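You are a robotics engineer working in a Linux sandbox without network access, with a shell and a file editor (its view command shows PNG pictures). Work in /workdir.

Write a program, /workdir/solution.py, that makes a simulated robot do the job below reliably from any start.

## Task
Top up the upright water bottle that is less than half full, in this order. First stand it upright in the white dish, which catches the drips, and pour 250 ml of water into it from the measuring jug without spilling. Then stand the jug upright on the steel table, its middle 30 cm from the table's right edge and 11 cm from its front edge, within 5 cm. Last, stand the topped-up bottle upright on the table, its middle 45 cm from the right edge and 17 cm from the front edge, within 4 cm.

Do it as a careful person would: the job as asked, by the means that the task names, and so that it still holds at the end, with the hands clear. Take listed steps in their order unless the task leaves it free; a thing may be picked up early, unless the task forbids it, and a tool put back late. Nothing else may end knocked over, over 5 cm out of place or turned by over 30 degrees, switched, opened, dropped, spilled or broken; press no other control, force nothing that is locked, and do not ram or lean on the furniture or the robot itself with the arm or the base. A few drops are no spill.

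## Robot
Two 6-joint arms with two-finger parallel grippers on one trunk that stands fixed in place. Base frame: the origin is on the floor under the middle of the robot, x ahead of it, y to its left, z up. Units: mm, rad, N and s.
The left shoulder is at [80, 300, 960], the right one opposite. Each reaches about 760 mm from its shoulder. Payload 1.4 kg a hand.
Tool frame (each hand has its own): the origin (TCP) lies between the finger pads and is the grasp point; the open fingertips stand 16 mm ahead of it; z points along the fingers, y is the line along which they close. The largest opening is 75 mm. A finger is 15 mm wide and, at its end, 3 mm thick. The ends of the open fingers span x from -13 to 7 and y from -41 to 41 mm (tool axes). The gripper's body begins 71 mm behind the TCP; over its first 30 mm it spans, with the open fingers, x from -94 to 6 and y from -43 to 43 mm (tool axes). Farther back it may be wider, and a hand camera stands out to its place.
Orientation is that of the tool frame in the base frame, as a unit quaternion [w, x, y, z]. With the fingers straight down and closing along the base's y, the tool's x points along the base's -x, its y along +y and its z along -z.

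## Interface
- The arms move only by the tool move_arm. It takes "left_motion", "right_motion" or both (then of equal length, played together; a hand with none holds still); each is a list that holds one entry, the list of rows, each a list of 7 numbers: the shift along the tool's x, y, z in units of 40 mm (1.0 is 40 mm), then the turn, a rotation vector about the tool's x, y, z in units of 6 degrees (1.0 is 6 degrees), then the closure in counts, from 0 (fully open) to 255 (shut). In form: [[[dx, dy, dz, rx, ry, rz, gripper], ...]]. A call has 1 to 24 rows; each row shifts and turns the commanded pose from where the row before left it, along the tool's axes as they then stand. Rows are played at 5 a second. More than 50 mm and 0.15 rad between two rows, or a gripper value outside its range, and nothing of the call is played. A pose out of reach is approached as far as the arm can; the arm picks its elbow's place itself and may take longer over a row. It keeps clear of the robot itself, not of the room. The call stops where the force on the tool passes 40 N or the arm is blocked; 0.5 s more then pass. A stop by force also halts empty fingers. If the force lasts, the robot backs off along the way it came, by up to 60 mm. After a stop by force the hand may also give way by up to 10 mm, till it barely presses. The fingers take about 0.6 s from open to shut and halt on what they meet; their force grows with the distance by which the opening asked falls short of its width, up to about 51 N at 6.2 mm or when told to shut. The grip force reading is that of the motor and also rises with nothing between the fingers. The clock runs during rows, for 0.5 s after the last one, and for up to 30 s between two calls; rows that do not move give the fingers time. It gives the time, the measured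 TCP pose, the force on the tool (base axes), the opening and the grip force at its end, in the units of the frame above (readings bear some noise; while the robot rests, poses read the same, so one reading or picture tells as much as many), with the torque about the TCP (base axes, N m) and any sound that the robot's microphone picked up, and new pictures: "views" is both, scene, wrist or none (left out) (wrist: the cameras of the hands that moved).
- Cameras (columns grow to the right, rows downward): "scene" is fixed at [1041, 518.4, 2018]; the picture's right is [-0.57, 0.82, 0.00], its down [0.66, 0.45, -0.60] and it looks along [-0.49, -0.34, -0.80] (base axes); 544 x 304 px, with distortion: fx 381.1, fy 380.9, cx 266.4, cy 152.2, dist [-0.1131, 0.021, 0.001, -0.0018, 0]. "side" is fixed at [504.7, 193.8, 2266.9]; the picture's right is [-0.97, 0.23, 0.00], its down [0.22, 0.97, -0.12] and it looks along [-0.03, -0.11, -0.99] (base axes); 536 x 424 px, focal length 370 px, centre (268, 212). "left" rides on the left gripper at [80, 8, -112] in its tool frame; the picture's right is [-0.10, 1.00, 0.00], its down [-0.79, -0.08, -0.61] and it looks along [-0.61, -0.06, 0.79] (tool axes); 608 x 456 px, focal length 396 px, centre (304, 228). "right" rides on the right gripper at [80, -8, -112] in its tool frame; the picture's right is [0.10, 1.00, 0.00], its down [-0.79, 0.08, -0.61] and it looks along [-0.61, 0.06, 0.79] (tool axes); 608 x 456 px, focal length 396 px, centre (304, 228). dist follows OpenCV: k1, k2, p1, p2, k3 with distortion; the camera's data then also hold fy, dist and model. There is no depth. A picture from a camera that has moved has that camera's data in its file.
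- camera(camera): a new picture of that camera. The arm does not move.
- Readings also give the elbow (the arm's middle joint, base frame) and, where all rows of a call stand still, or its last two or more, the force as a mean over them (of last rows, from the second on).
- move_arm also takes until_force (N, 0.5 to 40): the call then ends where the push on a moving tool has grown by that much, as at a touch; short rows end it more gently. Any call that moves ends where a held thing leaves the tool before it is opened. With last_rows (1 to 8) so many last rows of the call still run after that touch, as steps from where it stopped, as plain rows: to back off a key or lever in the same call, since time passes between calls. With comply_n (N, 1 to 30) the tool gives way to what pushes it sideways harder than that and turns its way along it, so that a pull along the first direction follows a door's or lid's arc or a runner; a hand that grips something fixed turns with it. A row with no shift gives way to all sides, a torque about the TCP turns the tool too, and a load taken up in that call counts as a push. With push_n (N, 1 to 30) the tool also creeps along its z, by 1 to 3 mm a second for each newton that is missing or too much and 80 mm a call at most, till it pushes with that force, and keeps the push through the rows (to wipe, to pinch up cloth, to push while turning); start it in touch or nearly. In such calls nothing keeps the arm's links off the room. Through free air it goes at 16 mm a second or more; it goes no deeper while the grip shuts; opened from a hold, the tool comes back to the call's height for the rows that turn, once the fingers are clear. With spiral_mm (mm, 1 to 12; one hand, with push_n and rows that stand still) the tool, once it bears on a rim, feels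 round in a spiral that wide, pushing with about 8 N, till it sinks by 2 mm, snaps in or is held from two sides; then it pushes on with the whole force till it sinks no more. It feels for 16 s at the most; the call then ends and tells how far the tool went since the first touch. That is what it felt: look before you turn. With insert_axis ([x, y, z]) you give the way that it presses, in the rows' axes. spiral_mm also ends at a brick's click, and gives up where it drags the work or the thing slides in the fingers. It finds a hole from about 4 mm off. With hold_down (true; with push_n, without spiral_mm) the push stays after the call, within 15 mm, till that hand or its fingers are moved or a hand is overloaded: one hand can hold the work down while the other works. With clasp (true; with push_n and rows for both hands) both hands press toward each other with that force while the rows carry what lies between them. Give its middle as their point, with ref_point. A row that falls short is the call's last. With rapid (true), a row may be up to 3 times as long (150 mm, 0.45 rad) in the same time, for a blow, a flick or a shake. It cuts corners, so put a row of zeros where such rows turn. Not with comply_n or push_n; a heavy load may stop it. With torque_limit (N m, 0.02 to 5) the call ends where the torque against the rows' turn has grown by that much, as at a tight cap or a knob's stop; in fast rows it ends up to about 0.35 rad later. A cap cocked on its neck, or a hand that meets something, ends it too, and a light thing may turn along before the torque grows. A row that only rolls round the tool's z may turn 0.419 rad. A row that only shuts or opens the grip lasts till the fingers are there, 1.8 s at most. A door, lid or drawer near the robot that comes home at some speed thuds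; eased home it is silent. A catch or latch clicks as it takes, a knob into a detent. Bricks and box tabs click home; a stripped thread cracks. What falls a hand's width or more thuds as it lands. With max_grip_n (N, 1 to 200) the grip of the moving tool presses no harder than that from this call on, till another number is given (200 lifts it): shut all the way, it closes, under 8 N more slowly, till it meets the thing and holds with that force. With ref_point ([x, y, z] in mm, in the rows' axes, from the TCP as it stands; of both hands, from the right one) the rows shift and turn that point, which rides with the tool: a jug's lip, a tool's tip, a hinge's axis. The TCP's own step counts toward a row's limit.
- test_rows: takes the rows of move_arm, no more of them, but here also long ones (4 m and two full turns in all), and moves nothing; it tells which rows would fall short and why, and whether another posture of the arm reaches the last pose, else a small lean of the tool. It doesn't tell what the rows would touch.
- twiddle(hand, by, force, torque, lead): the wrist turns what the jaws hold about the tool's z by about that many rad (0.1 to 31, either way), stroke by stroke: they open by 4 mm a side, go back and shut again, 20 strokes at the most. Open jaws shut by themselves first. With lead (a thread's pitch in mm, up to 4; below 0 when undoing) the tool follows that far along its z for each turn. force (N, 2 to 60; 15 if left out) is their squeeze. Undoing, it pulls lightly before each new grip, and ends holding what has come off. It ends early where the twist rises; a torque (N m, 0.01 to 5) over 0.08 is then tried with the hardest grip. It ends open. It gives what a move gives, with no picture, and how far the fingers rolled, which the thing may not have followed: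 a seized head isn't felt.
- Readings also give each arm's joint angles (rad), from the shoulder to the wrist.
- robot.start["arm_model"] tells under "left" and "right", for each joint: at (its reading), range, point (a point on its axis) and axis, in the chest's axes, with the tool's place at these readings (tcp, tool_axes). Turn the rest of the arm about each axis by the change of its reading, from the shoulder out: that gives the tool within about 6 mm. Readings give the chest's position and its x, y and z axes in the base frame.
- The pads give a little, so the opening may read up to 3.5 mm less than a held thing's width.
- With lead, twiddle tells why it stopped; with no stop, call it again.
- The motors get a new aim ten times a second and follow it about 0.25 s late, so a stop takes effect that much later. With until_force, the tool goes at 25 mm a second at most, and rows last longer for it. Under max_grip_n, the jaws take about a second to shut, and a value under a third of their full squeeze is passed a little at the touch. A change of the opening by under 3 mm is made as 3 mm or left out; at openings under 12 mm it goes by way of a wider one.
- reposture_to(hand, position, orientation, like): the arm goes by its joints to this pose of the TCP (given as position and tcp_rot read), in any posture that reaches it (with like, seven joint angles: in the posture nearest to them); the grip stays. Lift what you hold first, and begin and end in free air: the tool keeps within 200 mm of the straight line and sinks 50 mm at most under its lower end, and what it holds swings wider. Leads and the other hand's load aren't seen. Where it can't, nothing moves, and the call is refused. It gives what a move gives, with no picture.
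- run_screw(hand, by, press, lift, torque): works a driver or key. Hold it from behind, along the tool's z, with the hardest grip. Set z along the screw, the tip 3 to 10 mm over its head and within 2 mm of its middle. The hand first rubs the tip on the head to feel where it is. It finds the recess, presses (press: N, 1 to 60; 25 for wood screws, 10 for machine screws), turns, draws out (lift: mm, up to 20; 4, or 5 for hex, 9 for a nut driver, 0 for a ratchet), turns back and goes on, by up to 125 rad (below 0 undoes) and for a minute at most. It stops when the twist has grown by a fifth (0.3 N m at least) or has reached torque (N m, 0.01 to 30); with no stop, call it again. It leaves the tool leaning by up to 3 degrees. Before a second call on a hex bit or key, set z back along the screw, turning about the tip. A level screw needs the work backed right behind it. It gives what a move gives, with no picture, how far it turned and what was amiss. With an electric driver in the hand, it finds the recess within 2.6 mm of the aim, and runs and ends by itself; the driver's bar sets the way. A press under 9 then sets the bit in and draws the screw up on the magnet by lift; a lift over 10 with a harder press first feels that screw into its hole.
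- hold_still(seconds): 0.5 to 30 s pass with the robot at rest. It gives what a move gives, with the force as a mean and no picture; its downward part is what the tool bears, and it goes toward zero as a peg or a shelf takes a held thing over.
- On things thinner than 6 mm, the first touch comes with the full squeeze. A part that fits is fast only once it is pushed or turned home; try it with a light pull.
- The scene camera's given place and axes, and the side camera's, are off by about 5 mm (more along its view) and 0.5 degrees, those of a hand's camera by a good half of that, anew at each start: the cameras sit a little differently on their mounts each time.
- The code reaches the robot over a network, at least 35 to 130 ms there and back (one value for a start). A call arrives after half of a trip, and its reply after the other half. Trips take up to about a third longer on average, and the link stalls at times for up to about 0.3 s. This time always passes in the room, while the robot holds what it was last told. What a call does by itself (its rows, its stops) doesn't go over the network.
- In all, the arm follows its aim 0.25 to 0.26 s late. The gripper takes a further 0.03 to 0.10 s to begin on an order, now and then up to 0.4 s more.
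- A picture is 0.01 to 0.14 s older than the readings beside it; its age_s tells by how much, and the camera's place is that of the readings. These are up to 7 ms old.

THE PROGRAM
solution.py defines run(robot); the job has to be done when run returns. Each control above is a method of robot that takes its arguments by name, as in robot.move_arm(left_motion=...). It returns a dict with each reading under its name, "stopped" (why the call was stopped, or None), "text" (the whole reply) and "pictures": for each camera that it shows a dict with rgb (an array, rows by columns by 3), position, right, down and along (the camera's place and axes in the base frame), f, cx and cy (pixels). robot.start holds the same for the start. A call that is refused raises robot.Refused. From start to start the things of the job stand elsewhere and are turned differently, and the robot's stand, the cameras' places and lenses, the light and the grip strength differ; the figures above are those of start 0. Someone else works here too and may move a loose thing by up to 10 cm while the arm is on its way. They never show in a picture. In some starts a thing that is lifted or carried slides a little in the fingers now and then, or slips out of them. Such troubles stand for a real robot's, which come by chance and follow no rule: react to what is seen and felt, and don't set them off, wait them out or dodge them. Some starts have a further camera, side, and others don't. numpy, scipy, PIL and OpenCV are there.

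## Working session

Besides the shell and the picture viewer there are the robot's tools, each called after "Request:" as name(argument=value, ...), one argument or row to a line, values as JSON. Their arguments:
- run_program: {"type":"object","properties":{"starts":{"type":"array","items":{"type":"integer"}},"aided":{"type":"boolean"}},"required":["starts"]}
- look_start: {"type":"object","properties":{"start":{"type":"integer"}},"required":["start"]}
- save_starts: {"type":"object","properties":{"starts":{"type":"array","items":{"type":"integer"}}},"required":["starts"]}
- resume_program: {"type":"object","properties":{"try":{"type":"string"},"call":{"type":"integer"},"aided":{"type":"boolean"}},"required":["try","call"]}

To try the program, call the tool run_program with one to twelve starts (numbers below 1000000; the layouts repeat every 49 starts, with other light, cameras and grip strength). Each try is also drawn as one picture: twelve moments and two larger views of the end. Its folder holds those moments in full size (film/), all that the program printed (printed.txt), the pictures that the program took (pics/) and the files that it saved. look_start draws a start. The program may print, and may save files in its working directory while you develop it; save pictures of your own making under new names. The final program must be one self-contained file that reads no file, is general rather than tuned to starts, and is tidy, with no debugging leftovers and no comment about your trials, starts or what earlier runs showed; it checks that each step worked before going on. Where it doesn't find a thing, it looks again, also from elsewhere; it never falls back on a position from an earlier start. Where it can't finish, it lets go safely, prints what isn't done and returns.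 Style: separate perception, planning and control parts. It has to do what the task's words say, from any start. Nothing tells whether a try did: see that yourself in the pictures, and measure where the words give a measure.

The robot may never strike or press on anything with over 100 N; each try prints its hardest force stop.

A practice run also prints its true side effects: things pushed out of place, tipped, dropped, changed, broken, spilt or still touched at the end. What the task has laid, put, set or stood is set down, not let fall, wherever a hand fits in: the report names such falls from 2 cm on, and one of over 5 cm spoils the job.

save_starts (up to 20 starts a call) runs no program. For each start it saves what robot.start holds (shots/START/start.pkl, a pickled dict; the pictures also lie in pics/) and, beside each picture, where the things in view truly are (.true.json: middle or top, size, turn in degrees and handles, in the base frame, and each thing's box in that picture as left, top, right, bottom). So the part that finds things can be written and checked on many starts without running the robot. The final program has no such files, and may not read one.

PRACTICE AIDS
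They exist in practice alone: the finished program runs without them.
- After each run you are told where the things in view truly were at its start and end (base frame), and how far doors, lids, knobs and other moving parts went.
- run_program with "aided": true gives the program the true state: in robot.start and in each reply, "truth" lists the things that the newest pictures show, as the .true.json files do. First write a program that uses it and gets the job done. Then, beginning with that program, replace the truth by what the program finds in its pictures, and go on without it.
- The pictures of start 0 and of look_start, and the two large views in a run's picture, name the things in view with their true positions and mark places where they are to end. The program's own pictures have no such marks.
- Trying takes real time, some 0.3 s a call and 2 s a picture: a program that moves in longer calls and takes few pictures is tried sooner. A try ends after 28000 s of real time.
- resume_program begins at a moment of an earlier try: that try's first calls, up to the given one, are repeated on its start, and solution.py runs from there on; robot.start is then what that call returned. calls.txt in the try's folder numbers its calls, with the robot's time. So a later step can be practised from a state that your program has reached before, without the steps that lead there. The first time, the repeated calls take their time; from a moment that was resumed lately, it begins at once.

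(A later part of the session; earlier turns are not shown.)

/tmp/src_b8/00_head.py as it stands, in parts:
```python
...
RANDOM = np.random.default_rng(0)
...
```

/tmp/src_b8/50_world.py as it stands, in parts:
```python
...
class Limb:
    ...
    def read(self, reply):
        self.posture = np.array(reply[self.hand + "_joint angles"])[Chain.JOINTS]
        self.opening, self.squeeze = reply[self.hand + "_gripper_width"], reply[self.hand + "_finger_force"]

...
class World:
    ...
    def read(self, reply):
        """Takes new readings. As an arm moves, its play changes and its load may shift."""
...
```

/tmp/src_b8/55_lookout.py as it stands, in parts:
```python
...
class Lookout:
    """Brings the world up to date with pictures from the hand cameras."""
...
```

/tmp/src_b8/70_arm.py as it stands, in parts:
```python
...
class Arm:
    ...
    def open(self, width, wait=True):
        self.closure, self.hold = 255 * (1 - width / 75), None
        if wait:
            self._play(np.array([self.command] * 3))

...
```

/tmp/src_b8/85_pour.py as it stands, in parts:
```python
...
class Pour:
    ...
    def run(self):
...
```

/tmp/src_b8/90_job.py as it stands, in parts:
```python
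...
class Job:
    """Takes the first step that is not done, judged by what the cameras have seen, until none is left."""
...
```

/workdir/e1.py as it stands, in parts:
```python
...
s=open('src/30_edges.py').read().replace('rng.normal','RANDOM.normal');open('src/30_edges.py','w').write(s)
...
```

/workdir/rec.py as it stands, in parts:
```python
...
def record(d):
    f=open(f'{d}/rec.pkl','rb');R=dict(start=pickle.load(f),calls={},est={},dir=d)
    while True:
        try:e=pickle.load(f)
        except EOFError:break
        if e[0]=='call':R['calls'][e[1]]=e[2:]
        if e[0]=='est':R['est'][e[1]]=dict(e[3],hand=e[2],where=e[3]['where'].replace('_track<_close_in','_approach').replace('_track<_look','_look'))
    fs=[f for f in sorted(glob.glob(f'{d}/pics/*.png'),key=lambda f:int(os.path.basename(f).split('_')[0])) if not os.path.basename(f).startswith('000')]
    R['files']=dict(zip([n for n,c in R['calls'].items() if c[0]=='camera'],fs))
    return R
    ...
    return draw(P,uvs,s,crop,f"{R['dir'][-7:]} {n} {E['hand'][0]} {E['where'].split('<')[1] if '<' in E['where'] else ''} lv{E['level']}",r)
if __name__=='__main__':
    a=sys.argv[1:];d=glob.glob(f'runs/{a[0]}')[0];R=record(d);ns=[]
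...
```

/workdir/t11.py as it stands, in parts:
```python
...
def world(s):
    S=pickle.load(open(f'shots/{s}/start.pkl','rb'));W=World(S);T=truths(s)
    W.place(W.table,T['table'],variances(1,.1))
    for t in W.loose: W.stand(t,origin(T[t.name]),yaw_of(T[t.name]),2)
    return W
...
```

```bash
cd /workdir && grep -l -i "replay" *.py; cat src/70_arm.py src/80_skills.py; cat dev.py | head -40; ls runs | tail -45
```

```text
t62.py
t67.py
# ======================================================================================
# Control: the motion of one soft arm
# ======================================================================================

Pace = namedtuple("Pace", "shift turn")  # for each row
BRISK, STEADY, GENTLE = Pace(42, 0.13), Pace(18, 0.07), Pace(9, 0.04)
LADEN, STRIDING = Pace(24, 0.07), Pace(90, 0.3)  # for each reposture


class Arm:
    """Leads a limb through wanted postures. Its command runs ahead of them by the sag under the
    load and by a trim that makes up for friction."""
    LARGEST_LEAD = 38.0  # move_arm takes a command far ahead of the tool for a blocked arm
    SLIDE = 0.09  # a sudden change of the opening by this share tells that the load has slid

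    def __init__(self, robot, world, limb):
        self.robot, self.world, self.limb = robot, world, limb
        self.goal = self.command = limb.posture
        self.trim = np.zeros(6)
        self.closure = 0.0
        self.hold = None  # the opening that bears a lifted thing, as long as that has not slid
        self.adrift = False  # after a stop, the robot's own command is not known

    def follow(self, postures, pace, weight=None):
        """Goes through the postures, while the borne weight changes evenly to the given one."""
        limb, chain = self.limb, self.limb.chain
        weights = np.linspace(limb.weight, limb.weight if weight is None else weight, len(postures) + 1)[1:]
        if weights[-1] < limb.weight:
            trims = self.trim * (weights / limb.weight)[:, None]
        else:
            trims = np.tile(self.trim, (len(postures), 1))
        commands = postures + weights[:, None] * chain.sag(postures, limb.centre) + trims
        commands = np.r_[[self.command], np.clip(commands, chain.low, chain.high - 0.01)]
        leads = norm(origin(chain.forward(commands[1:])[0]) - origin(chain.forward(postures)[0]))
        by_rows = max(leads.max(), self.world.other(limb).lead) < self.LARGEST_LEAD
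        if self.adrift:
            self.adrift = False
            self._reposture(self.command)
        self.goal, self.trim, limb.weight, limb.lead = postures[-1], trims[-1], weights[-1], leads[-1]
        if by_rows:
            self._play(self._spaced(commands, pace, ease=True))
        else:
            for command in self._spaced(commands, LADEN if limb.weight else STRIDING, ease=False)[1:]:
                self._reposture(command)

    def move(self, tools, pace, weight=None):
        """Takes the tool on straight lines through these true poses."""
        corners = np.r_[[self.limb.tool(self.goal)], np.reshape(tools, (-1, 4, 4))]
        count = int(norm(np.diff(origin(corners), axis=0)).max() / 20) + 2
        before, self.limb.weight = self.limb.weight, self.limb.weight if weight is None else weight
        postures, misses = self.limb.solve(line_between(corners[:-1], corners[1:], count).reshape(-1, 4, 4))
        self.limb.weight = before
        if misses.max() > 8 or self.limb.chain.margin(postures).min() < -0.2:
            raise Setback(f"the {self.limb.hand} hand can't get there")
        self.follow(postures, pace, weight)

    def travel(self, postures):
        self.trim = np.zeros(6)
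        self.follow(postures, BRISK)

    def miss(self, point=(0, 0, 0)):
        """How far a point of the tool lies off its wanted place."""
        return apply(self.limb.tool(), point) - apply(self.limb.tool(self.goal), point)

    def take_up(self, share):
        """Adds a share of the joints' lag to the trim."""
        self.trim = np.clip(self.trim + share * (self.goal - self.limb.posture), -0.12, 0.12)

    def settle(self, tolerance, point=(0, 0, 0), rounds=3):
        for _ in range(rounds):
            if norm(self.miss(point)) < tolerance:
                return
            self.take_up(0.7)
            self.follow(self.goal[None], STEADY)

    def open(self, width, wait=True):
        self.closure, self.hold = 255 * (1 - width / 75), None
        if wait:
            self._play(np.array([self.command] * 3))

    def shut(self, force):
        self.closure = 255.0
        self._play(np.array([self.command] * 6), max_grip_n=force)

    def _spaced(self, commands, pace, ease):
        """The way through the commands, cut into steps that keep the pace."""
        def at(places):
            return np.stack([np.interp(places, np.arange(len(commands)), joint) for joint in commands.T], 1)

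        places = np.linspace(0, len(commands) - 1, 40 + 4 * len(commands))
        tools = self.limb.chain.forward(at(places))[0]
        steps = step_between(tools[:-1], tools[1:])
        effort = np.r_[0, np.cumsum(np.maximum(norm(steps[:, :3]) / pace.shift, norm(steps[:, 3:]) / pace.turn) + 1e-9)]
        count = int(np.ceil(effort[-1]))
        sizes = np.r_[0.5, np.ones(count - 1), 0.5] if ease and effort[-1] > 0.5 else np.ones(count)
        return at(np.interp(np.r_[0, np.cumsum(sizes)] * effort[-1] / sizes.sum(), effort, places))

    def _play(self, commands, **options):
        tools = self.limb.chain.forward(commands)[0]
        rows = step_between(tools[:-1], tools[1:]) / np.repeat([40, rad(6)], 3)
        rows = np.c_[rows, np.full(len(rows), self.closure)].tolist()
        for first in range(0, len(rows), 24):
            motion = {self.limb.hand + "_motion": [rows[first:first + 24]]}
            self._done(self.robot.move_arm(**motion, **options), commands[min(first + 24, len(rows))])

    def _reposture(self, command):
        tool = self.limb.chain.forward(command)[0]
        self._done(self.robot.reposture_to(
            hand=self.limb.hand, position=origin(tool).tolist(), like=np.insert(command, 2, 0).tolist(),
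            orientation=np.roll(Rotation.from_matrix(tool[:3, :3]).as_quat(), 1).tolist()), command)

    def _done(self, reply, command):
        self.world.read(reply)
        slid = self.hold and abs(self.limb.opening / self.hold - 1) > self.SLIDE
        self.command, self.hold = command, self.limb.opening if self.hold and not slid else None
        if reply["stopped"]:
            self.goal = self.command = self.limb.posture
            self.trim, self.limb.lead, self.adrift = np.zeros(6), 0.0, True
            raise Setback(f"the {self.limb.hand} arm stopped: {reply['stopped']}")
        if slid:
            self.goal = self.limb.posture
            raise Setback(f"the load has slid in the {self.limb.hand} hand")


# ======================================================================================
# Control: looking, taking, carrying and putting down
# ======================================================================================

class Hands:
    """The two arms at work: one handles a thing while the other one's camera watches."""
    LEAST_SQUEEZE = 8.0

    def __init__(self, robot, world):
        self.world = world
        self.lookout, self.scout, self.handler = Lookout(robot, world), Scout(world), Handler(world)
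        self.arms = {limb: Arm(robot, world, limb) for limb in world.limbs.values()}
        self.grips = {}  # of the limbs whose fingers are at a thing
        self.sources = {}  # the poses from which the things in the air were lifted
        self.blind_spots = []  # from where the thing that is to be taken did not show

    # ----- empty hands

    def rise(self):
        """Brings both hands up from beside the table's front edge."""
        for limb, arm in self.arms.items():
            tool = limb.chain.forward(limb.posture)[0]
            raised = pose(origin(tool) + (-20, 0, 200), rotation((0, -0.6, 0)) @ tool[:3, :3])
            arm.travel(limb.chain.solve(line_between(tool, raised, 6))[0])

    def go(self, limb, posture, opening=75.0):
        if norm(posture - limb.posture) < 0.02:
            return
        route = self.scout.route(Room(self.world, limb), limb.posture, posture, opening)
        if route is None:
            raise Setback(f"there is no free way for the {limb.hand} hand")
        self.arms[limb].open(opening, wait=False)
        self.arms[limb].travel(route)

    def view(self, limb, sights, liking=from_above, shunned=()):
        self.go(limb, self.scout.view(Room(self.world, limb), sights, liking, shunned))

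    def watch(self, limb, tools, places, sights=None, liking=from_above, shunned=()):
        """Takes the other hand to a view of the places, (thing, pose) pairs, and out of the way of
        this limb, whose tool is to pass these poses."""
        watcher = self.world.other(limb)
        room = Room(self.world, watcher, places=places, postures=np.r_[[limb.posture], limb.solve(np.array(tools))[0]])
        sights = sights or [apply(frame, thing.shape.skin) for thing, frame in places]
        self.go(watcher, self.scout.view(room, sights, liking, shunned))

    def seek(self, thing):
        """Makes sure of a thing's pose, looking from up to four places."""
        near = min(self.world.limbs.values(), key=lambda limb: apart(limb.shoulder, thing.spot))
        shunned = [] if thing.first_eye is None else [thing.first_eye]
        for limb in (near, self.world.other(near)) * 2:
            self.view(limb, [apply(thing.pose, thing.shape.skin)], shunned=shunned)
            self.lookout.look(limb, self.world.loose)
            if thing.sure:
                return
            shunned.append(origin(limb.camera()))
        thing.found = False
        raise Setback(f"the {thing.name} is not to be seen")

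    # ----- taking and letting go

    def take(self, limb, thing, grip, later=(), near=()):
        """Grips a thing and tells where it stood. It is to pass the later poses; the near things are
        kept in view as well."""
        arm, planned = self.arms[limb], thing.pose
        self.watch(limb, [planned @ grip.stand_off] + [frame @ grip.seat for frame in (planned, *later)],
                   [(thing, frame) for frame in (planned, *later)] + [(other, other.pose) for other in near],
                   shunned=self.blind_spots)
        self.go(limb, limb.solve(thing.pose @ grip.stand_off)[0], grip.opening)
        if not self._sight(limb, thing, planned):
            thing.sure = False
            self.blind_spots.append(origin(self.world.other(limb).camera()))
            raise Setback(f"the {thing.name} is not where it was")
        self.grips[limb] = grip
        arm.take_up(0.7)
        arm.open(grip.opening, wait=False)
        arm.move(thing.pose @ np.array([grip.stand_off, grip.frame]), STEADY)
        self._sight(limb, thing, planned)
        arm.take_up(0.7)
        arm.move(thing.pose @ grip.frame, GENTLE)
        arm.settle(3)
        arm.shut(grip.force)
        if not self.holds(limb):
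            thing.sure = False
            raise Setback(f"the fingers missed the {thing.name}")
        stood, self.blind_spots = thing.spot, []
        self.world.attach(thing, limb, grip.seat)
        limb.centre = apply(thing.frame, Handler.CENTRES[thing.name])
        return stood

    def _sight(self, limb, thing, planned):
        """Looks by both cameras whether a thing has left the planned pose. Tells whether one of them saw it."""
        watched = self.lookout.look(self.world.other(limb), [thing])
        step = step_between(planned, thing.pose)
        if not thing.sure or norm(step[:3]) > 25 or not thing.shape.ROUND and abs(step[5]) > rad(15):
            raise Setback(f"the {thing.name} has been moved")
        return bool(self.lookout.glance(limb, thing) or watched)

    def holds(self, limb):
        narrowest, widest = self.grips[limb].widths
        return narrowest <= limb.opening <= widest and limb.squeeze > self.LEAST_SQUEEZE

    def let_go(self, limb):
        """Takes the load off the arm, opens the fingers and draws them back."""
        arm, grip, thing = self.arms[limb], self.grips[limb], self.world.held_by(limb)
        if limb.weight:
            arm.follow(arm.goal[None], STEADY, 0.0)
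        if thing:
            self.world.stand(thing, thing.spot, yaw_of(thing.pose), 8)
            self.sources.pop(thing, None)
        arm.open(grip.opening)
        del self.grips[limb]
        arm.move(limb.tool(arm.goal) @ inverse(grip.frame) @ grip.stand_off, STEADY)

    # ----- held things

    def lift(self, thing, weight, over=None):
        """Takes up a thing's weight, of which a guess is given, and raises it; over a spot, if one is given."""
        arm, frame = self.arms[thing.holder], standing(thing.spot, yaw_of(thing.pose))
        self.sources[thing] = frame = shifted(frame, 0 if over is None else (over - thing.spot) * (1, 1, 0))
        arm.hold = thing.holder.opening
        arm.follow(arm.goal[None], STEADY, weight)
        self.lead(thing, shifted(frame, np.outer((10, LIFT[thing.name]), UP)))
        arm.settle(10, origin(thing.frame), rounds=2)
        self.world.loosen(thing, thing.slide(1))
        self.check(thing)

    def check(self, thing, *near):
        """Makes sure of the hold, and looks how the thing sits in the fingers. Tells which things were seen."""
        if not self.holds(thing.holder):
            raise Setback(f"the {thing.name} has slipped out")
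        return self.lookout.look(self.world.other(thing.holder), [*near, thing])

    def confirm(self, thing, frame, *near):
        """Like check, but looks from other places till the thing, which is to go to this pose, and the
        near ones are all seen."""
        limb, shunned, missed = thing.holder, [], {thing, *near}
        for count in range(4):
            if count:
                shunned.append(origin(self.world.other(limb).camera()))
                places = [(thing, frame)] + [(each, each.pose) for each in (thing, *near)]
                self.watch(limb, [frame @ inverse(thing.frame), frame @ self.grips[limb].stand_off], places,
                           shunned=shunned)
            missed -= {each for each in self.check(thing, *near) if each.sure}
            if not missed:
                return
        for each in near:
            each.sure = False
        raise Setback(f"the {missed.pop().name} is not to be seen")

    def lead(self, thing, frames, pace=STEADY, weight=None):
        """Takes a held thing on straight lines through these poses."""
        self.arms[thing.holder].move(frames @ inverse(thing.frame), pace, weight)

    def carry(self, thing, frame):
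        limb = thing.holder
        self.lead(thing, self.handler.carry_route(thing, limb.tool(self.arms[limb].goal) @ thing.frame, frame))
        self.arms[limb].settle(5, origin(thing.frame), rounds=2)

    def hover(self, thing, place, *near):
        """Brings a held thing upright above the pose that place() gives by the newest pictures."""
        for _ in range(4):
            self.carry(thing, shifted(place(), UP * LIFT[thing.name]))
            self.confirm(thing, place(), *near)
            if apart(thing.spot, origin(place())) < 8 and tilt_of(thing.pose) < rad(3.5):
                return
        raise Setback(f"the {thing.name} can't be brought over its place")

    def put(self, thing, frame):
        """Sets a held thing down from above and lets go of it, unless it comes to rest too high."""
        limb, arm, weight = thing.holder, self.arms[thing.holder], thing.holder.weight
        if norm(thing.spot - origin(frame)) > 18:
            self.lead(thing, shifted(frame, UP * 10))
        self.lead(thing, frame, GENTLE)
        arm.follow(arm.goal[None], STEADY, 0.0)
        if thing.spot[2] - origin(frame)[2] > 20 and arm.hold:
            self.lead(thing, shifted(frame, UP * LIFT[thing.name]), weight=weight)
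            raise Setback(f"something is under the {thing.name}")
        self.let_go(limb)

    def free(self, limb):
        """Puts what the limb has lifted back where it was, and clears the hand."""
        arm, thing = self.arms[limb], self.world.held_by(limb)
        lifted = thing in self.sources and limb.weight
        if lifted and not self.holds(limb) and limb.opening > self.grips[limb].widths[0]:
            arm.follow(arm.goal[None], STEADY)  # the fingers are still shutting, and may catch it
        if lifted and self.holds(limb):
            frame = self.sources[thing]
            if apart(thing.spot, origin(frame)) > 10:
                raised = shifted(frame, UP * LIFT[thing.name])
                self.lead(thing, shifted(thing.pose, UP * max(origin(raised)[2] - thing.spot[2], 0)))
                self.carry(thing, raised)
            self.put(thing, frame)
        elif limb in self.grips:
            arm.follow(limb.posture[None], STEADY, 0.0)
            self.let_go(limb)


import json,glob,pickle,os,sys,time
from mont import mont
for _f in sorted(glob.glob('/workdir/src/*.py')): exec(compile(open(_f).read(),_f,'exec'))
np.set_printoptions(precision=2,suppress=True,linewidth=170)
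def load(p,name=None,opening=75):
    p=p.replace('.png','');d=json.load(open(p+'.json')); d['rgb']=cv2.imread(p+'.png')[:,:,::-1].copy()
    P=Picture(name or d.get('h') or p.split('_')[-1],d,opening);P.d=d;return P
COL=[(0,0,255),(0,255,0),(0,255,255),(255,0,255),(255,255,0)]
def draw(P,uvs,s=1,crop=None,txt='',r=3):
    im=P.rgb[:,:,::-1].copy(); o=np.zeros(2)
    if crop is not None: im=im[crop[1]:crop[1]+crop[3],crop[0]:crop[0]+crop[2]]; o=np.array(crop[:2])
    im=cv2.resize(im,None,fx=s,fy=s,interpolation=cv2.INTER_CUBIC)
    for k,uv in enumerate(uvs):
        for u in uv:
            if np.all(np.abs(u)<5000): cv2.circle(im,tuple(int(x) for x in np.round(((u-o+.5)*s-.5)*4)),r,COL[k%5],-1,cv2.LINE_AA,2)
    cv2.putText(im,txt,(5,im.shape[0]-8),0,.55,(255,255,255),1,cv2.LINE_AA)
    return im
def truths(s):
    T={}
    for f in glob.glob(f'/workdir/shots/{s%49}/pics/*.true.json'):
        for th in json.load(open(f))['things']: T[th['name']]=th
    j=T['measuring jug'];y=rad(j['yaw']+180);c=np.array(j['centre'])+14.7*heading(y)
    if 'filling table apron' in T: a=np.array(T['filling table apron']['top'][:2])
    else: a=np.array(T['pump switch']['centre'][:2])+[-49,639]
    return dict(jug=standing((c[0],c[1],890),y),bottle=standing((*T['part-filled water bottle']["centre"][:2],890)),dish=standing((*T["dish"]["top"][:2],890)),table=standing((a[0]-110,a[1]-650,890)))
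def adj(T):
    R=T[:3,:3];p=T[:3,3];S=np.array([[0,-p[2],p[1]],[p[2],0,-p[0]],[-p[1],p[0],0]]);return np.block([[R,S@R],[np.zeros((3,3)),R]])
def plot(x,ys,lo,hi,txt='',marks=(),size=(400,190),cols=((0,0,255),(0,160,0),(255,0,0),(0,0,0),(200,0,200))):
    im=np.full((size[1],size[0],3),255,np.uint8);X=lambda v:(np.asarray(v)-x[0])/(x[-1]-x[0])*(size[0]-1);Y=lambda v:(hi-np.clip(v,lo,hi))/(hi-lo)*(size[1]-1)
    cv2.line(im,(0,int(Y(0))),(size[0],int(Y(0))),(180,180,180))
    for m in marks: cv2.line(im,(int(X(m)),0),(int(X(m)),size[1]),(0,200,220))
    for y,c in zip(ys,cols): cv2.polylines(im,[np.int32(np.c_[X(x),Y(y)])],False,c,1,cv2.LINE_AA)
    cv2.rectangle(im,(0,0),(size[0]-1,size[1]-1),(0,0,0));cv2.putText(im,txt,(5,15),0,.45,(0,0,0),1,cv2.LINE_AA);return im
020_start25
020_start36
020_start38
020_start55
020_start9
021_start49
021_start51
021_start52
021_start53
021_start56
021_start57
021_start59
021_start61
022_start111
022_start113
022_start114
022_start115
022_start116
022_start118
022_start120
022_start124
023_start174
023_start176
023_start177
023_start178
023_start179
023_start180
023_start181
023_start184
024_start201
024_start210
024_start214
024_start219
024_start224
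024_start225
024_start228
024_start231
025_start217
025_start230
025_start232
025_start233
025_start250
025_start251
025_start255
025_start274
```

```bash
cd /workdir && export OMP_NUM_THREADS=1 OPENBLAS_NUM_THREADS=1 && timeout 300 python3 t87.py; cat src/90_job.py
```

```text
021_start49 views [-1. 40.] d 289 h 90 pre [ 0.7  0.1 -0.6] [ 2.7  2.2  0.8  0.  -1. ] [-0.5 -0.3 -0.4 -0.1 -1.1] [-0.9 -0.3 -0.7 -0.4 -1.2]
021_start51 views [ 3. 45.] d 323 h 83 pre [-0.8 -0.1  0. ] [-0.1 -0.7  0.1 -0.1 -0.2] [-0.9 -1.3 -0.5 -0.  -0.3] [-1.9 -1.1 -0.2 -0.1  0.1]
021_start52 views [ 4. 49.] d 312 h 78 pre [ 1.8  1.2 -1. ] [ 3.5  3.6  0.6  0.  -0.8] [ 0.7  1.8  0.2 -0.  -0.5] [ 0.6  1.2  0.2 -0.3 -0.2]
021_start53 views [ 2. 34.] d 315 h 85 pre [ 0.4  0.2 -1.4] [ 0.6 -0.4 -0.2 -0.  -0.4] [-1.4 -1.2 -1.3 -0.1 -0.4] [-1.6 -0.9 -1.4 -0.2 -0.4]
021_start56 views [ 1. 55.] d 277 h 69 pre [ 1.2  0.2 -0.3] [2.4 1.2 0.8 0.2 0.2] [-0.1 -1.6 -0.7  0.  -0.1] [-0.7 -1.5 -1.   0.1 -0.7]
021_start57 views [-0. 47.] d 279 h 72 pre [-0.1  0.8 -0. ] [ 0.8  0.5  0.1  0.2 -0.6] [-1.1 -0.4 -1.1 -0.1 -1.1] [-2.2 -0.5 -0.8 -0.1 -1.3]
021_start59 views [ 4. 53.] d 273 h 62 pre [ 0.2 -1.2 -1.1] [ 0.9 -0.4 -0.7  0.2  0.4] [ 0.8 -0.2  0.5  0.2 -0.4] [ 0.9  0.3  0.6  0.4 -1.3]
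021_start61 views [ 1. 54.] d 296 h 61 pre [ 0.6  0.8 -1.6] [ 2.9  1.8 -1.2 -0.2  0. ] [ 1.   1.2 -1.5 -0.1 -0.2] [ 0.9  0.8 -1.1 -0.1 -0.9]
022_start111 views [ 3. 51.] d 327 h 59 pre [-0.3  2.   0.6] [ 1.5  1.6  0.7  0.4 -0.9] [ 0.6  0.4 -0.1  0.1 -0.9] [ 0.1  0.3  0.2  0.2 -1. ]
022_start113 views [-1. 52.] d 284 h 64 pre [1.2 0.2 0.4] [ 0.6 -0.5 -0.4  0.4 -0.4] [-1.3 -2.3 -2.4 -0.1  0.2] [-2.2 -2.9 -2.1 -0.1  0.2]
022_start114 views [-2. 49.] d 328 h 79 pre [ 1.3  0.2 -1. ] [ 3.8  2.8 -0.9 -0.2 -0.5] [ 2.1  2.8 -1.8 -0.1 -0.5] [ 1.8  2.5 -1.8 -0.2 -0.4]
022_start115 views [ 1. 47.] d 315 h 87 pre [ 1.1 -0.4 -1.6] [ 2.2  1.5 -0.2 -0.3 -0.2] [ 0.1 -0.1 -1.  -0.2 -0.1] [-0.3 -0.1 -1.7 -0.5  0.1]
022_start116 views [ 4. 50. 54. 53.] d 251 h 67 pre [2.  0.  0.2] [ 3.7  1.8  0.6 -0.3 -0.7] [-1.  -2.5 -1.5 -0.3 -0.6] [-3.3 -3.2 -2.6 -0.6 -0.2]
022_start118 views [ 1. 45.] d 320 h 96 pre [-0.5 -1.1 -0.6] [ 0.5 -0.9  0.1  0.3 -0.2] [ 0.1 -1.5 -0.9  0.  -0.7] [-0.8 -2.  -0.5  0.1 -0.5]
022_start120 views [ 3. 49.] d 268 h 60 pre [-0.4  1.5  0.7] [ 2.6  2.2 -0.3 -0.6 -0.5] [-0.3  0.3 -1.  -0.4 -0.5] [-0.8 -0.6 -0.7 -0.4 -0.8]
022_start124 views [-5. 41.] d 299 h 89 pre [ 0.8  0.3 -0.7] [ 2.7  2.8  0.1  0.1 -0.9] [ 0.1  1.6  0.4 -0.2 -1. ] [ 0.1  1.1  0.4 -0.1 -0.6]
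023_start174 views [ 1. 51.] d 288 h 58 pre [ 1.8  1.1 -1.1] [ 0.7  0.5 -0.4  0.1 -0.4] [ 0.4 -0.3  0.3 -0.1 -0.7] [ 0.2 -0.3  0.4 -0.  -1.4]
023_start176 views [-4. 48.] d 257 h 40 pre [-0.6 -0.2 -0.7] [-1.2 -0.2 -0.3 -0.  -0.8] [-1.6 -0.5 -0.7  0.  -0.8] [-1.8 -1.1 -0.9 -0.2 -1. ]
023_start177 views [ 1. 44.] d 306 h 94 pre [ 1.   0.2 -0.8] [ 1.1 -0.7 -1.7 -0.4 -0.1] [-0.9 -1.3 -0.9 -0.3  0. ] [-1.6 -1.9 -0.4 -0.3  0.3]
023_start178 views [ 2. 51.] d 284 h 57 pre [1.8 0.4 0.1] [ 1.2 -0.6  0.5  0.  -0.7] [-0.9 -2.5 -0.9 -0.2 -0.2] [-1.8 -3.  -1.9 -0.7 -0.1]
023_start180 views [ 3. 46.] d 289 h 56 pre [0.2 1.8 0.4] [-0.2  0.3  0.2  0.2 -0.6] [-0.9 -0.1 -0.6 -0.1 -0.2] [-1.1 -0.6 -0.3 -0.2 -0.6]
023_start181 views [ 4. 59.] d 275 h 49 pre [ 2.6  1.1 -0.6] [ 1.3  0.6  0.2 -0.1 -0.4] [-1.  -1.4 -0.5 -0.2 -0.7] [-1.9 -2.2 -1.8 -0.5 -2. ]
023_start184 views [ 2. 55.] d 280 h 72 pre [0.4 1.6 1.1] [ 0.8  1.3  0.9  0.1 -0.1] [-0.1 -0.2  0.2  0.3 -0.9] [-0.3 -0.3 -0.5  0.1 -1.8]
024_start201 views [14. 52.] d 293 h 70 pre [-0.4  0.7 -1.1] [-0.8  0.7 -0.9 -0.1 -0.8] [-1.3  0.1 -1.6 -0.2 -0.9] [-1.5 -0.5 -1.9 -0.4 -1. ]
024_start210 views [ 1. 44.] d 274 h 42 pre [ 1.4  0.4 -1.1] [ 1.1  1.5 -0.4 -0.1 -1.7] [ 1.3  1.5  0.2  0.  -0.9] [ 1.1  1.   0.4  0.1 -0.9]
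024_start214 views [ 2. 48. 33. 63. 16. 48.] d 278 h 76 pre [ 0.5  0.8 -0.2] [-1.  -0.3 -0.8 -0.3 -0.4] [-2.3 -1.5 -1.5 -0.3 -0.6] [-2.7 -1.7 -1.4 -0.5 -0.7]
024_start219 views [ 1. 43.] d 319 h 68 pre [ 0.5  0.5 -0.4] [-1.   0.6 -0.3 -0.  -0.3] [-1.9 -0.5 -0.6 -0.4 -0. ] [-2.4 -1.6 -0.5 -0.2  0.1]
024_start224 views [ 1. 35.] d 281 h 54 pre [-0.2  2.   0.1] [ 1.2  0.9  0.   0.2 -0. ] [1.4 0.7 0.7 0.2 0.4] [1.4 0.5 1.3 0.  0.6]
024_start225 views [-4. 52.] d 267 h 45 pre [ 1.1  1.2 -0.7] [ 0.2 -0.4 -0.8 -0.3 -0.5] [-1.3 -2.2 -2.2 -0.4 -0.1] [-1.8 -3.5 -1.6 -0.5 -0.1]
024_start228 views [ 1. 41.] d 343 h 75 pre [ 0.5  0.7 -1.5] [-1.5 -0.2 -0.6  0.  -0.5] [-1.6 -0.6 -1.1 -0.1 -0.6] [-2.   0.1 -0.5 -0.2 -1.1]
024_start231 views [-5. 42.] d 336 h 62 pre [ 0.5  0.9 -0. ] [ 0.1 -0.2 -0.2  0.1 -1.4] [ 0.5 -0.1 -0.3  0.  -0.6] [ 0.4 -0.9  0.5  0.1 -0.3]
025_start217 views [ 9. 46.] d 288 h 68 pre [-0.7 -0.1 -1.6] [-1.  -0.4 -0.2 -0.  -0.5] [-2.6 -1.7 -1.3 -0.4 -0.5] [-2.4 -2.4 -1.2 -0.5 -0.4]
025_start230 views [11. 50.] d 282 h 61 pre [0.9 1.3 0.3] [-0.2 -0.4  0.1  0.1 -1.1] [-2.1 -2.1 -1.4 -0.2 -0.8] [-3.  -3.1 -1.6 -0.6 -1.2]
025_start232 views [ 0. 52.] d 282 h 68 pre [ 0.6  0.  -1.1] [ 0.7 -0.5 -1.3  0.2 -0.4] [ 0.2 -1.5 -0.9  0.  -0.2] [ 0.4 -1.4 -1.5 -0.2 -0.6]
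025_start233 views [-3. 52.] d 284 h 51 pre [ 0.3  1.6 -0.9] [ 1.6  1.5 -1.   0.3 -0.5] [ 1.7  1.7 -0.5  0.1 -0.3] [ 1.7  1.1 -0.8  0.1 -0.7]
025_start250 views [-4. 50.] d 281 h 59 pre [-0.1  1.4 -1.7] [-0.2  0.9 -1.  -0.4 -1.4] [-1.2 -0.2 -0.6 -0.4 -0.9] [-2.  -1.4 -1.  -0.5 -0.7]
025_start251 views [ 0. 51.] d 295 h 73 pre [1.4 1.2 0.7] [ 0.2 -0.1  0.1 -0.1 -1. ] [-0.3  0.1  0.5 -0.  -0.8] [-0.3  0.5 -0.1 -0.2 -0.7]
025_start255 views [-2. 48.] d 280 h 63 pre [ 0.3 -0.4 -0.2] [-0.9 -0.8 -0.6 -0.4 -0.5] [-3.4 -2.9 -1.8 -0.4 -1. ] [-4.3 -4.  -2.4 -0.5 -1.5]
025_start274 views [-1. 51.] d 262 h 43 pre [1.6 1.9 0.9] [ 0.8  1.8  0.3 -0.  -1. ] [ 0.5  1.4  0.1 -0.1 -0.4] [ 0.3  0.8 -0.8 -0.2 -1.1]
# ======================================================================================
# The job
# ======================================================================================

class Job:
    """Takes the first step that is not done, judged by what the cameras have seen, until none is left."""
    ZONES = [("right", 300), ("right", 570), ("left", 620), ("left", 350), ("left", 780), ("right", 160)]
    MOST_TRIES = 7  # of each step

    def __init__(self, robot):
        self.robot, self.world = robot, World(robot.start)
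        self.hands = Hands(robot, self.world)
        self.handler, self.lookout, self.gauge = self.hands.handler, self.hands.lookout, self.hands.lookout.gauge
        self.layout = Layout(self.world, self.handler)
        self.looked_from, self.defeated = [], False

    def run(self):
        tries, step = Counter(), self.hands.rise
        while step and not self.defeated and tries[step.__name__] < self.MOST_TRIES:
            tries[step.__name__] += 1
            if not self.attempt(step) and not self.free_hands():
                break
            step = self.next_step()
        self.free_hands()
        undone = self.undone()
        print("Not done: " + "; ".join(undone) if undone else f"Done: poured {self.gauge.poured:.0f} ml.")

    def attempt(self, step, *arguments):
        """Tells whether the step went through."""
        try:
            step(*arguments)
            return True
        except (Setback, self.robot.Refused) as trouble:
            print(f"Setback: {trouble}")
            self.defeated |= isinstance(trouble, Defeat)
            return False

    def free_hands(self):
        """Tells whether both hands have put down what they held."""
        for limb in self.world.limbs.values():
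            any(self.attempt(self.hands.free, limb) for _ in range(3))
        return not self.hands.grips

    # ----- the state of the job

    def next_step(self):
        world = self.world
        if not world.table.sure:
            return self.find_table
        if world.jug.holder:
            return self.stand_jug if self.is_filled() else self.pour
        if not all(thing.sure for thing in world.loose):
            return self.find_things
        in_dish = world.over_dish(world.bottle.spot)
        if not self.is_filled():
            if not in_dish:
                return self.dish_step(pouring=True) or self.stand_bottle_in_dish
            if self.handler.pouring_azimuth(world.bottle.spot)[1] > 1.5:
                return self.stand_bottle_on_table
        if not self.is_filled() or not self.is_jug_placed():
            return self.take_jug if self.handler.handle_strain(world.jug.pose) < 0.5 else self.turn_jug
        if not self.is_bottle_placed():
            return self.stand_bottle_on_table if in_dish else self.dish_step() or self.stand_bottle_on_table
        return None if self.is_dish_home() else self.dish_step(bottle_stays=True)

    def dish_step(self, pouring=False, bottle_stays=False):
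        """The step that moves the dish, where one is needed."""
        spot = self.layout.dish_spot(pouring, bottle_stays)
        return None if spot is None else lambda: self.move_dish(spot)

    def undone(self):
        checks = [(self.is_filled(), f"the pouring ({self.gauge.poured:.0f} ml are in)"),
                  (self.is_jug_placed(), "standing the jug at its place"),
                  (self.is_bottle_placed(), "standing the bottle at its place"),
                  (norm(self.layout.drawn) < DISH_LEEWAY, "putting the dish back")]
        return [name for done, name in checks if not done]

    def is_filled(self):
        return self.gauge.poured > AMOUNT - 2 * Pour.SHORTFALL

    def is_jug_placed(self):
        jug = self.world.jug
        return (jug.sure and not jug.holder
                and apart(apply(jug.pose, JUG.MIDDLE), self.world.table.spot + JUG_GOAL) < JUG_LEEWAY - 8)

    def is_bottle_placed(self):
        bottle = self.world.bottle
        return (bottle.sure and not bottle.holder and not self.world.over_dish(bottle.spot)
                and apart(bottle.spot, self.world.table.spot + BOTTLE_GOAL) < BOTTLE_LEEWAY - 2)

    def is_dish_home(self):
        return norm(self.layout.drawn) < DISH_LEEWAY - 4

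    # ----- looking

    def find_table(self):
        right, corner = self.world.limbs["right"], self.world.table.spot
        self.hands.view(right, [corner + lattice((-65, 5, 75, 145), (-80, -30, 30, 90))],
                        lambda eyes: norm((eyes - corner - (45, 150, 0)) * (0.01, 0.005, 0)), self.looked_from)
        self.lookout.find_table(right)
        if not self.world.table.sure:
            self.looked_from.append(origin(right.camera()))

    def find_things(self):
        world = self.world
        first_time = not any(thing.found for thing in world.loose)
        eyes = []
        for count, (hand, middle) in enumerate(self.ZONES):
            if all(thing.found for thing in world.loose) and not (first_time and count < 4):
                break
            limb, zone = world.limbs[hand], lattice((30, 140, 250), middle + np.array([-110, 0, 110]), (0, 140))
            self.hands.view(limb, [world.table.spot + zone], shunned=self.looked_from)
            self.lookout.look(limb, world.loose)
            eyes.append(origin(limb.camera()))
        for thing in world.loose:
            if not thing.found:
                self.looked_from += eyes
                raise Setback(f"the {thing.name} is not to be seen")
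            if not thing.sure:
                self.hands.seek(thing)

    # ----- the dish and the bottle

    def move_dish(self, spot):
        """Pinches the rim of the empty dish and slides it to a spot."""
        dish, hands = self.world.dish, self.hands
        self.layout.moves += 1
        limb, grip, frame = self.handler.dish_stroke(spot)
        stood = hands.take(limb, dish, grip, [frame])
        try:
            for _ in range(3):
                hands.lead(dish, frame)
                hands.arms[limb].settle(3, origin(dish.frame), rounds=2)
                hands.check(dish)
                if apart(dish.spot, spot) < 3:
                    break
            hands.let_go(limb)
            self.lookout.look(self.world.other(limb), [dish])
        finally:
            self.layout.drawn += (dish.spot - stood) * (1, 1, 0)

    def stand_bottle_in_dish(self):
        bottle, dish = self.world.bottle, self.world.dish

        def place():
            return self.handler.bottle_pose(dish.spot + DISH.FLOOR)

        self.take_bottle(dish.spot + DISH.FLOOR)
        self.hands.hover(bottle, place, dish)
        self.set_down(bottle, place(), dish)

    def stand_bottle_on_table(self):
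        """Where the dish is near, the bottle comes down a little off it and is then moved up to it."""
        bottle, dish = self.world.bottle, self.world.dish

        def place(gap=Layout.TOUCHING + 15):
            spot = self.layout.bottle_spot()
            return self.handler.bottle_pose(spot + unit(spot - dish.spot) * max(gap - apart(spot, dish.spot), 0))

        self.take_bottle(self.layout.bottle_spot())
        self.hands.hover(bottle, place, dish)
        self.hands.lead(bottle, shifted(place(), UP * 10))
        self.set_down(bottle, place(gap=0), dish, self.world.jug)

    def take_bottle(self, spot):
        """Lifts the bottle, clear of the dish's wall, by the grip that suits the spot it is to go to."""
        bottle, dish = self.world.bottle, self.world.dish
        weight = BOTTLE.EMPTY_WEIGHT + WATER_WEIGHT * BOTTLE.volume(self.gauge.level)
        limb, grip = self.handler.neck_grip(spot, weight)
        self.hands.take(limb, bottle, grip, [standing(spot + UP * LIFT["bottle"] / 2, yaw_of(bottle.pose))], [dish])
        self.hands.lift(bottle, weight, dish.spot if self.world.over_dish(bottle.spot) else None)

    # ----- the jug

    def turn_jug(self):
        """Pinches the rim and slides the jug round, so that its handle comes within reach."""
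        jug, limb = self.world.jug, self.handler.pourer
        grip, path = self.handler.jug_stroke()
        self.hands.take(limb, jug, grip, path[1::2])
        arm = self.hands.arms[limb]
        arm.follow(arm.goal[None], STEADY, Handler.SLIDING_LOAD)
        self.hands.lead(jug, path)
        self.hands.let_go(limb)
        self.world.loosen(jug, variances((8, 8, 0), (0, 0, 8)))
        self.lookout.look(self.world.other(limb), [jug])

    def take_jug(self):
        jug = self.world.jug
        self.hands.take(self.handler.pourer, jug, self.handler.handle_grip, [shifted(jug.pose, UP * LIFT["jug"])])
        self.hands.lift(jug, Handler.JUG_WEIGHT - WATER_WEIGHT * self.gauge.poured)

    def pour(self):
        Pour(self.hands).run()

    def stand_jug(self):
        jug, frame = self.world.jug, self.handler.jug_pose()
        way = [*line_between(jug.pose, shifted(frame, UP * LIFT["jug"]), 3), frame]
        tools = [each @ inverse(jug.frame) for each in way] + [frame @ self.handler.handle_grip.stand_off]
        self.hands.watch(jug.holder, tools, [(jug, each) for each in way], [apply(frame, JUG.skin)])
        self.hands.check(jug, self.world.dish, self.world.bottle)
        jug.holder.centre = apply(jug.frame, Handler.CENTRES["jug"])
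        self.hands.hover(jug, lambda: frame)
        self.set_down(jug, frame)

    def set_down(self, thing, frame, *near):
        watcher = self.world.other(thing.holder)
        self.hands.put(thing, frame)
        self.lookout.look(watcher, [*near, thing])


def run(robot):
    Job(robot).run()
```

```bash
cd /workdir && cat t67.py; echo ------; cat t62.py | head -40; echo -----; grep -n "class Jug" -A95 src/20_shapes.py; cat src/00_head.py
```

```text
"replay Gauge + Transfer: fixed edges against edges that follow the estimate"
from rec import *
import re
for d in sorted(glob.glob('runs/02[0-9]_*')):
    if sys.argv[1:] and not any(a in d for a in sys.argv[1:]):continue
    R=record(d);rows={}
    for l in open(f'{d}/log.txt'):
        m=re.match(r'\s*(\d+)\s+([\d.]+).*POUR tilt ([\d.]+)/([\d.]+)',l)
        if m:rows[int(m[1])]=[float(x) for x in m.groups()[1:]]
    refs=[n for n,E in R['est'].items() if E['where'].startswith('_approach')]
    ns=[n for n in rows if n in R['files'] and not(len(refs)>1 and n>refs[1])];Ps={n:pic(R,n) for n in ns}
    fr=lambda n:inverse(R['est'][n]['cam'])@R['est'][n]['poses']['bottle']
    res=[]
    for mode in range(3):
        g=Gauge();g.level=R['est'][refs[0]]['level']
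        if mode==0:g.start(pic(R,refs[0]),fr(refs[0]))
        else:g.start(Ps[ns[6]],fr(ns[6]))
        T=Transfer(g,rows[ns[6]][0]);vs=[];mf=0
        for n in ns[7:]:
            c,t,_=rows[n]
            if mode==2:g.edges=g._edges(fr(n))
            T.follow(Ps[n],rad(t),c);mf=max(mf,T.faint_looks)
            if T.moved>10:vs.append(g.votes(Ps[n],g.level))
        res.append(f'{g.poured:4.0f} held {T.held:.0f} v{np.mean(vs):.2f} f{mf}')
    print(d[5:],f'{g.first:.0f}',' | '.join(res),flush=True)
------
"replay Gauge + Transfer on recorded pours"
from rec import *
import re
for d in sys.argv[1:]:
    R=record('runs/'+d);rows={}
    for l in open(f'runs/{d}/log.txt'):
        m=re.match(r'\s*(\d+)\s+([\d.]+).*POUR tilt ([\d.]+)/([\d.]+)',l)
        if m:rows[int(m[1])]=[float(x) for x in m.groups()[1:]]
    refs=[n for n,E in R['est'].items() if E['where'].startswith('_approach')];E=R['est'][refs[0]]
    g=Gauge();g.level=72.;g.start(pic(R,refs[0]),inverse(E['cam'])@E['poses']['bottle']);T=Transfer(g,E['clock']);out=[];mf=0
    for n,(c,t,_) in rows.items():
        if n not in R['files'] or len(refs)>1 and n>refs[1]:continue
        P=pic(R,n);T.follow(P,rad(t),c);mf=max(mf,T.faint_looks);out.append(f'{g.poured:.0f}({g.votes(P,g.level)*10:.0f})')
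    print(d,'held',T.held,'faint',mf,' '.join(out[-26:]))
-----
151:class Jug(BareJug):
152-    """x points to the spout; the handle's bar stands on the other side."""
153-    HULL = [(0, 56, 0, 75), (0, 60, 75, 145), (60, 11, 125, 145), (-93, 12, 28, 136), (-72, 12, 122, 137)]
154-    SPOUT, ROUND = 11.6, False
155-    MIDDLE = np.array([-8.0, 0.0, 0.0])
156-    LIP = np.array([70.3, 0.0, BareJug.HEIGHT])
157-    FRONT = np.array([LIP, (58.7, 0, 122), (50.6, 0, 0)])  # the wall under the lip
158-
159-    def __init__(self):
160-        super().__init__()
161-        self.bar = resampled([(-60, 0, 129.6), (-84.5, 0, 131), (-93, 0, 127.4), (-96.4, 0, 119), (-93, 0, 32)], 5)
162-        self.tilts = rad(np.arange(0, 96, 2))
163-        self.capacities = np.array([self._capacity(tilt) for tilt in self.tilts])
164-
165-    def _capacity(self, tilt):
166-        x, z, _ = lattice(np.arange(-59, 60, 2), np.arange(5, 145, 2)).T
167-        widths = 2 * np.sqrt(np.maximum((47.4 + self.SLANT * z) ** 2 - x ** 2, 0))
168-        depths = (self.LIP[2] - z) * np.cos(tilt) - (self.LIP[0] - x) * np.sin(tilt)
169-        return (widths * np.clip(depths / 2 + 0.5, 0, 1)).sum() * 4 / 1000
170-
171-    def capacity(self, tilt):
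172-        """How much it holds at this tilt."""
173-        return np.interp(tilt, self.tilts, self.capacities)
174-
175-    def brimming_tilt(self, volume):
176-        return np.interp(-volume, -self.capacities, self.tilts)
177-
178-    def bar_sides(self, eye):
179-        """The bar's middle line, the direction across it as seen, and the way to its contour."""
180-        points, directions = self.bar
181-        across = unit(np.cross(points - eye, directions))
182-        axes = np.array([5.6, 11.3, 5.6])
183-        return points, across, axes ** 2 * across / norm(axes * across)[..., None]
184-
185-    def contours(self, eye):
186-        points, across, reach = self.bar_sides(eye)
187-        bar = joined(labelled(points + reach, across, EDGE), labelled(points - reach, -across, EDGE))
188-        return joined(super().contours(eye), chosen(bar, ~self.covers(eye, bar[0], 1)))
189-
190-
191-class TableTop:
192-    """The origin is the front right corner. The front edge shines, and a seam near the right edge glints."""
193-    BESIDE, ROUND = Solid.BESIDE, False
194-    KINDS = [RIDGE, GLINT, EDGE]  # of the front edge, the seam and the right edge
195-
196-    def __init__(self, width):
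197-        lines = [((0, 0), (0, width)), ((0, 38), (250, 38)), ((0, 0), (210, 0))]
198-        self.lines = [(*resampled(np.c_[ends, (0, 0)], 6), kind) for ends, kind in zip(lines, self.KINDS)]
199-
200-    def contours(self, eye):
201-        return joined(*(curve_contour(eye, points, directions, np.cross(directions, UP), kind)
202-                        for points, directions, kind in self.lines))
203-
204-
205-class Balls:
206-    """An arm or a thing, as far as it hides others."""
207-
208-    def __init__(self, centres, radii):
209-        self.centres, self.radii = centres, radii
210-
211-    def covers(self, eye, points, margin):
212-        return (self.sight_gaps(eye, points) < margin).any(-1)
213-
214-    def sight_gaps(self, eye, points):
215-        """By how much each line of sight misses each ball."""
216-        rays, centres = (points - eye)[..., None, :], self.centres - eye[..., None, :]
217-        shares = np.clip((rays * centres).sum(-1) / norm(rays) ** 2, 0, 1)
218-        return norm(rays * shares[..., None] - centres) - self.radii
219-
220-
221-TABLE, CORNER = TableTop(1200), TableTop(250)
222-DISH, BOTTLE, JUG, BARE_JUG = Dish(), Bottle(), Jug(), BareJug()
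223-WATER_WEIGHT = 0.00981  # N for each ml
224-
225-
"""Tops up the part-filled water bottle with 250 ml from the measuring jug.

Perception fits the contours of the dish, the bottle, the jug and the table to the pictures of
the hand cameras, and one filter estimates their places together with the errors of both arms.
Planning picks views, grips, places and routes from that estimate. Control moves the soft arms,
pours by the water level seen in the bottle, and checks each step before it takes the next.
Units: mm, rad, N, s and ml.
"""
from collections import Counter, namedtuple

import cv2
import numpy as np
from scipy.linalg import block_diag
from scipy.spatial.transform import Rotation

HANDS = ("left", "right")
AMOUNT = 250.0
JUG_GOAL, JUG_LEEWAY = np.array([110.0, 300.0, 0.0]), 50.0  # from the table's front right corner
BOTTLE_GOAL, BOTTLE_LEEWAY = np.array([170.0, 450.0, 0.0]), 40.0
DISH_LEEWAY = 50.0
RANDOM = np.random.default_rng(0)


class Setback(Exception):
    """A step did not work out; the job looks again and plans anew."""


class Defeat(Setback):
    """A step did not work out, and another try could do harm."""
```

```bash
cd /workdir && cat > rp.py <<'EOF'
"replays a recorded try up to the pour and keeps the state: python3 rp.py RUN..."
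from rec import *
import traceback as tb
class Out(Exception):pass
class Replay:
    class Refused(Exception):pass
    def __init__(s,R):s.R,s.start,s.n,s.last,s.world,s.bad=R,R['start'],0,None,None,0;s.end=max(R['calls'])
    def camera(s,camera):
        C=s.R['calls']
        while True:
            s.n+=1
            if s.n>s.end:raise Out('end')
            if C[s.n][0]=='camera':break
            s.last=C[s.n][2];s.world.read(s.last)
        mine='<'.join(f.name for f in tb.extract_stack()[-3:-7:-1]).replace('_track<_close_in','_approach').replace('_track<_look','_look')
        if C[s.n][1]['camera']!=camera or mine.split('<')[:2]!=s.R['est'][s.n]['where'].split('<')[:2]:raise Out(f'{s.n} {mine} vs {s.R["est"][s.n]["where"]}')
        d=dict(C[s.n][2]['pictures'][camera]);d['rgb']=cv2.imread(s.R['files'][s.n])[:,:,::-1].copy()
        return {'pictures':{camera:d}}
    def move_arm(s,**k):
        C=s.R['calls']
        if s.n<s.end and C[s.n+1][0]!='camera':
            s.n+=1;s.last=C[s.n][2]
            while s.n<s.end and C[s.n+1][0]=='reposture_to' and C[s.n][0]=='reposture_to' and 0:pass
        return s.last
    reposture_to=move_arm
if __name__=='__main__':
    os.makedirs('snap',exist_ok=True)
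    for d in sys.argv[1:]:
        t0=time.time();R=record('runs/'+d);RANDOM.bit_generator.state=np.random.default_rng(0).bit_generator.state
        Lookout.SURE['table']=1 if d>'025' else 0.2
        rb=Replay(R);job=Job(rb);rb.world=job.world
        def pour():
            w=job.world
            for t in [w.table,*w.loose]:t.shape=t.name
            pickle.dump((rb.n,w,job.gauge),open(f'snap/{d}.pkl','wb'));raise Out('ok')
        job.pour=pour
        try:job.run()
        except Out as e:print(d,e,rb.n,f'{time.time()-t0:.0f}s',flush=True)
EOF
export OMP_NUM_THREADS=1 OPENBLAS_NUM_THREADS=1
(timeout 550 python3 rp.py 025_start255 025_start230 025_start233 025_start250 > /tmp/rp1.txt 2>&1 &) ; timeout 550 python3 rp.py 025_start274 025_start251 025_start232 025_start217; sleep 5; cat /tmp/rp1.txt
```

```text
025_start274 ok 54 19s
025_start251 ok 107 37s
025_start232 ok 74 23s
Setback: the load has slid in the right hand
Setback: the load has slid in the right hand
025_start217 ok 136 29s
025_start255 ok 51 19s
025_start230 ok 55 26s
025_start233 ok 55 22s
025_start250 ok 94 25s
```

```bash
cd /workdir && export OMP_NUM_THREADS=1 OPENBLAS_NUM_THREADS=1
(timeout 570 python3 rp.py $(ls runs | grep -E '^02[12]_start') > /tmp/rp1.txt 2>&1 &) ; timeout 570 python3 rp.py $(ls runs | grep -E '^02[34]_start') 2>&1 | cut -c1-200; sleep 5; cut -c1-200 /tmp/rp1.txt
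```

```text
023_start174 15 look<_sight<take<move_dish vs look<_make_sure<take<move_dish 15 10s
023_start176 15 look<_sight<take<take_bottle vs look<_make_sure<take<take_bottle 15 11s
023_start177 15 look<_sight<take<take_bottle vs look<_make_sure<take<take_bottle 15 9s
023_start178 15 look<_sight<take<take_bottle vs look<_make_sure<take<take_bottle 15 11s
023_start179 16 look<_sight<take<move_dish vs look<_make_sure<take<move_dish 16 11s
023_start180 15 look<_sight<take<take_bottle vs look<_make_sure<take<take_bottle 15 12s
023_start181 15 look<_sight<take<take_bottle vs look<_make_sure<take<take_bottle 15 10s
023_start184 15 look<_sight<take<take_bottle vs look<_make_sure<take<take_bottle 15 10s
024_start201 16 look<_sight<take<move_dish vs look<_sight<take<move_dish 16 10s
024_start210 ok 70 22s
024_start214 ok 73 19s
Setback: the dish has slipped out
024_start219 28 look<seek<find_things<attempt vs look<move_dish<g<<lambda> 28 14s
Setback: the bottle has been moved
024_start224 82 look<seek<find_things<attempt vs look<_sight<take<take_jug 82 29s
024_start225 ok 53 17s
Setback: the dish has slipped out
024_start228 31 look<seek<find_things<attempt vs look<move_dish<g<<lambda> 31 15s
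024_start231 ok 51 18s
021_start49 15 look<_sight<take<take_bottle vs look<_make_sure<take<take_bottle 15 11s
021_start51 15 look<_sight<take<move_dish vs look<_make_sure<take<take_bottle 15 11s
021_start52 15 look<_sight<take<move_dish vs look<_make_sure<take<move_dish 15 10s
021_start53 16 look<_sight<take<take_bottle vs look<_make_sure<take<take_bottle 16 10s
021_start56 16 look<_sight<take<move_dish vs look<_make_sure<take<move_dish 16 10s
021_start57 15 look<_sight<take<take_bottle vs look<_make_sure<take<take_bottle 15 10s
021_start59 15 look<_sight<take<take_bottle vs look<_make_sure<take<take_bottle 15 10s
021_start61 15 look<_sight<take<move_dish vs look<_make_sure<take<move_dish 15 11s
022_start111 14 look<_sight<take<move_dish vs look<_make_sure<take<move_dish 14 9s
022_start113 15 look<_sight<take<take_bottle vs look<_make_sure<take<take_bottle 15 12s
022_start114 15 look<_sight<take<move_dish vs look<_make_sure<take<move_dish 15 9s
022_start115 15 look<_sight<take<move_dish vs look<_make_sure<take<move_dish 15 10s
022_start116 15 look<_sight<take<take_bottle vs look<_make_sure<take<take_bottle 15 11s
022_start118 15 look<_sight<take<take_bottle vs look<_make_sure<take<take_bottle 15 10s
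022_start120 15 look<_sight<take<take_bottle vs look<_make_sure<take<take_bottle 15 10s
022_start124 15 look<_sight<take<take_bottle vs look<_make_sure<take<take_bottle 15 12s
```

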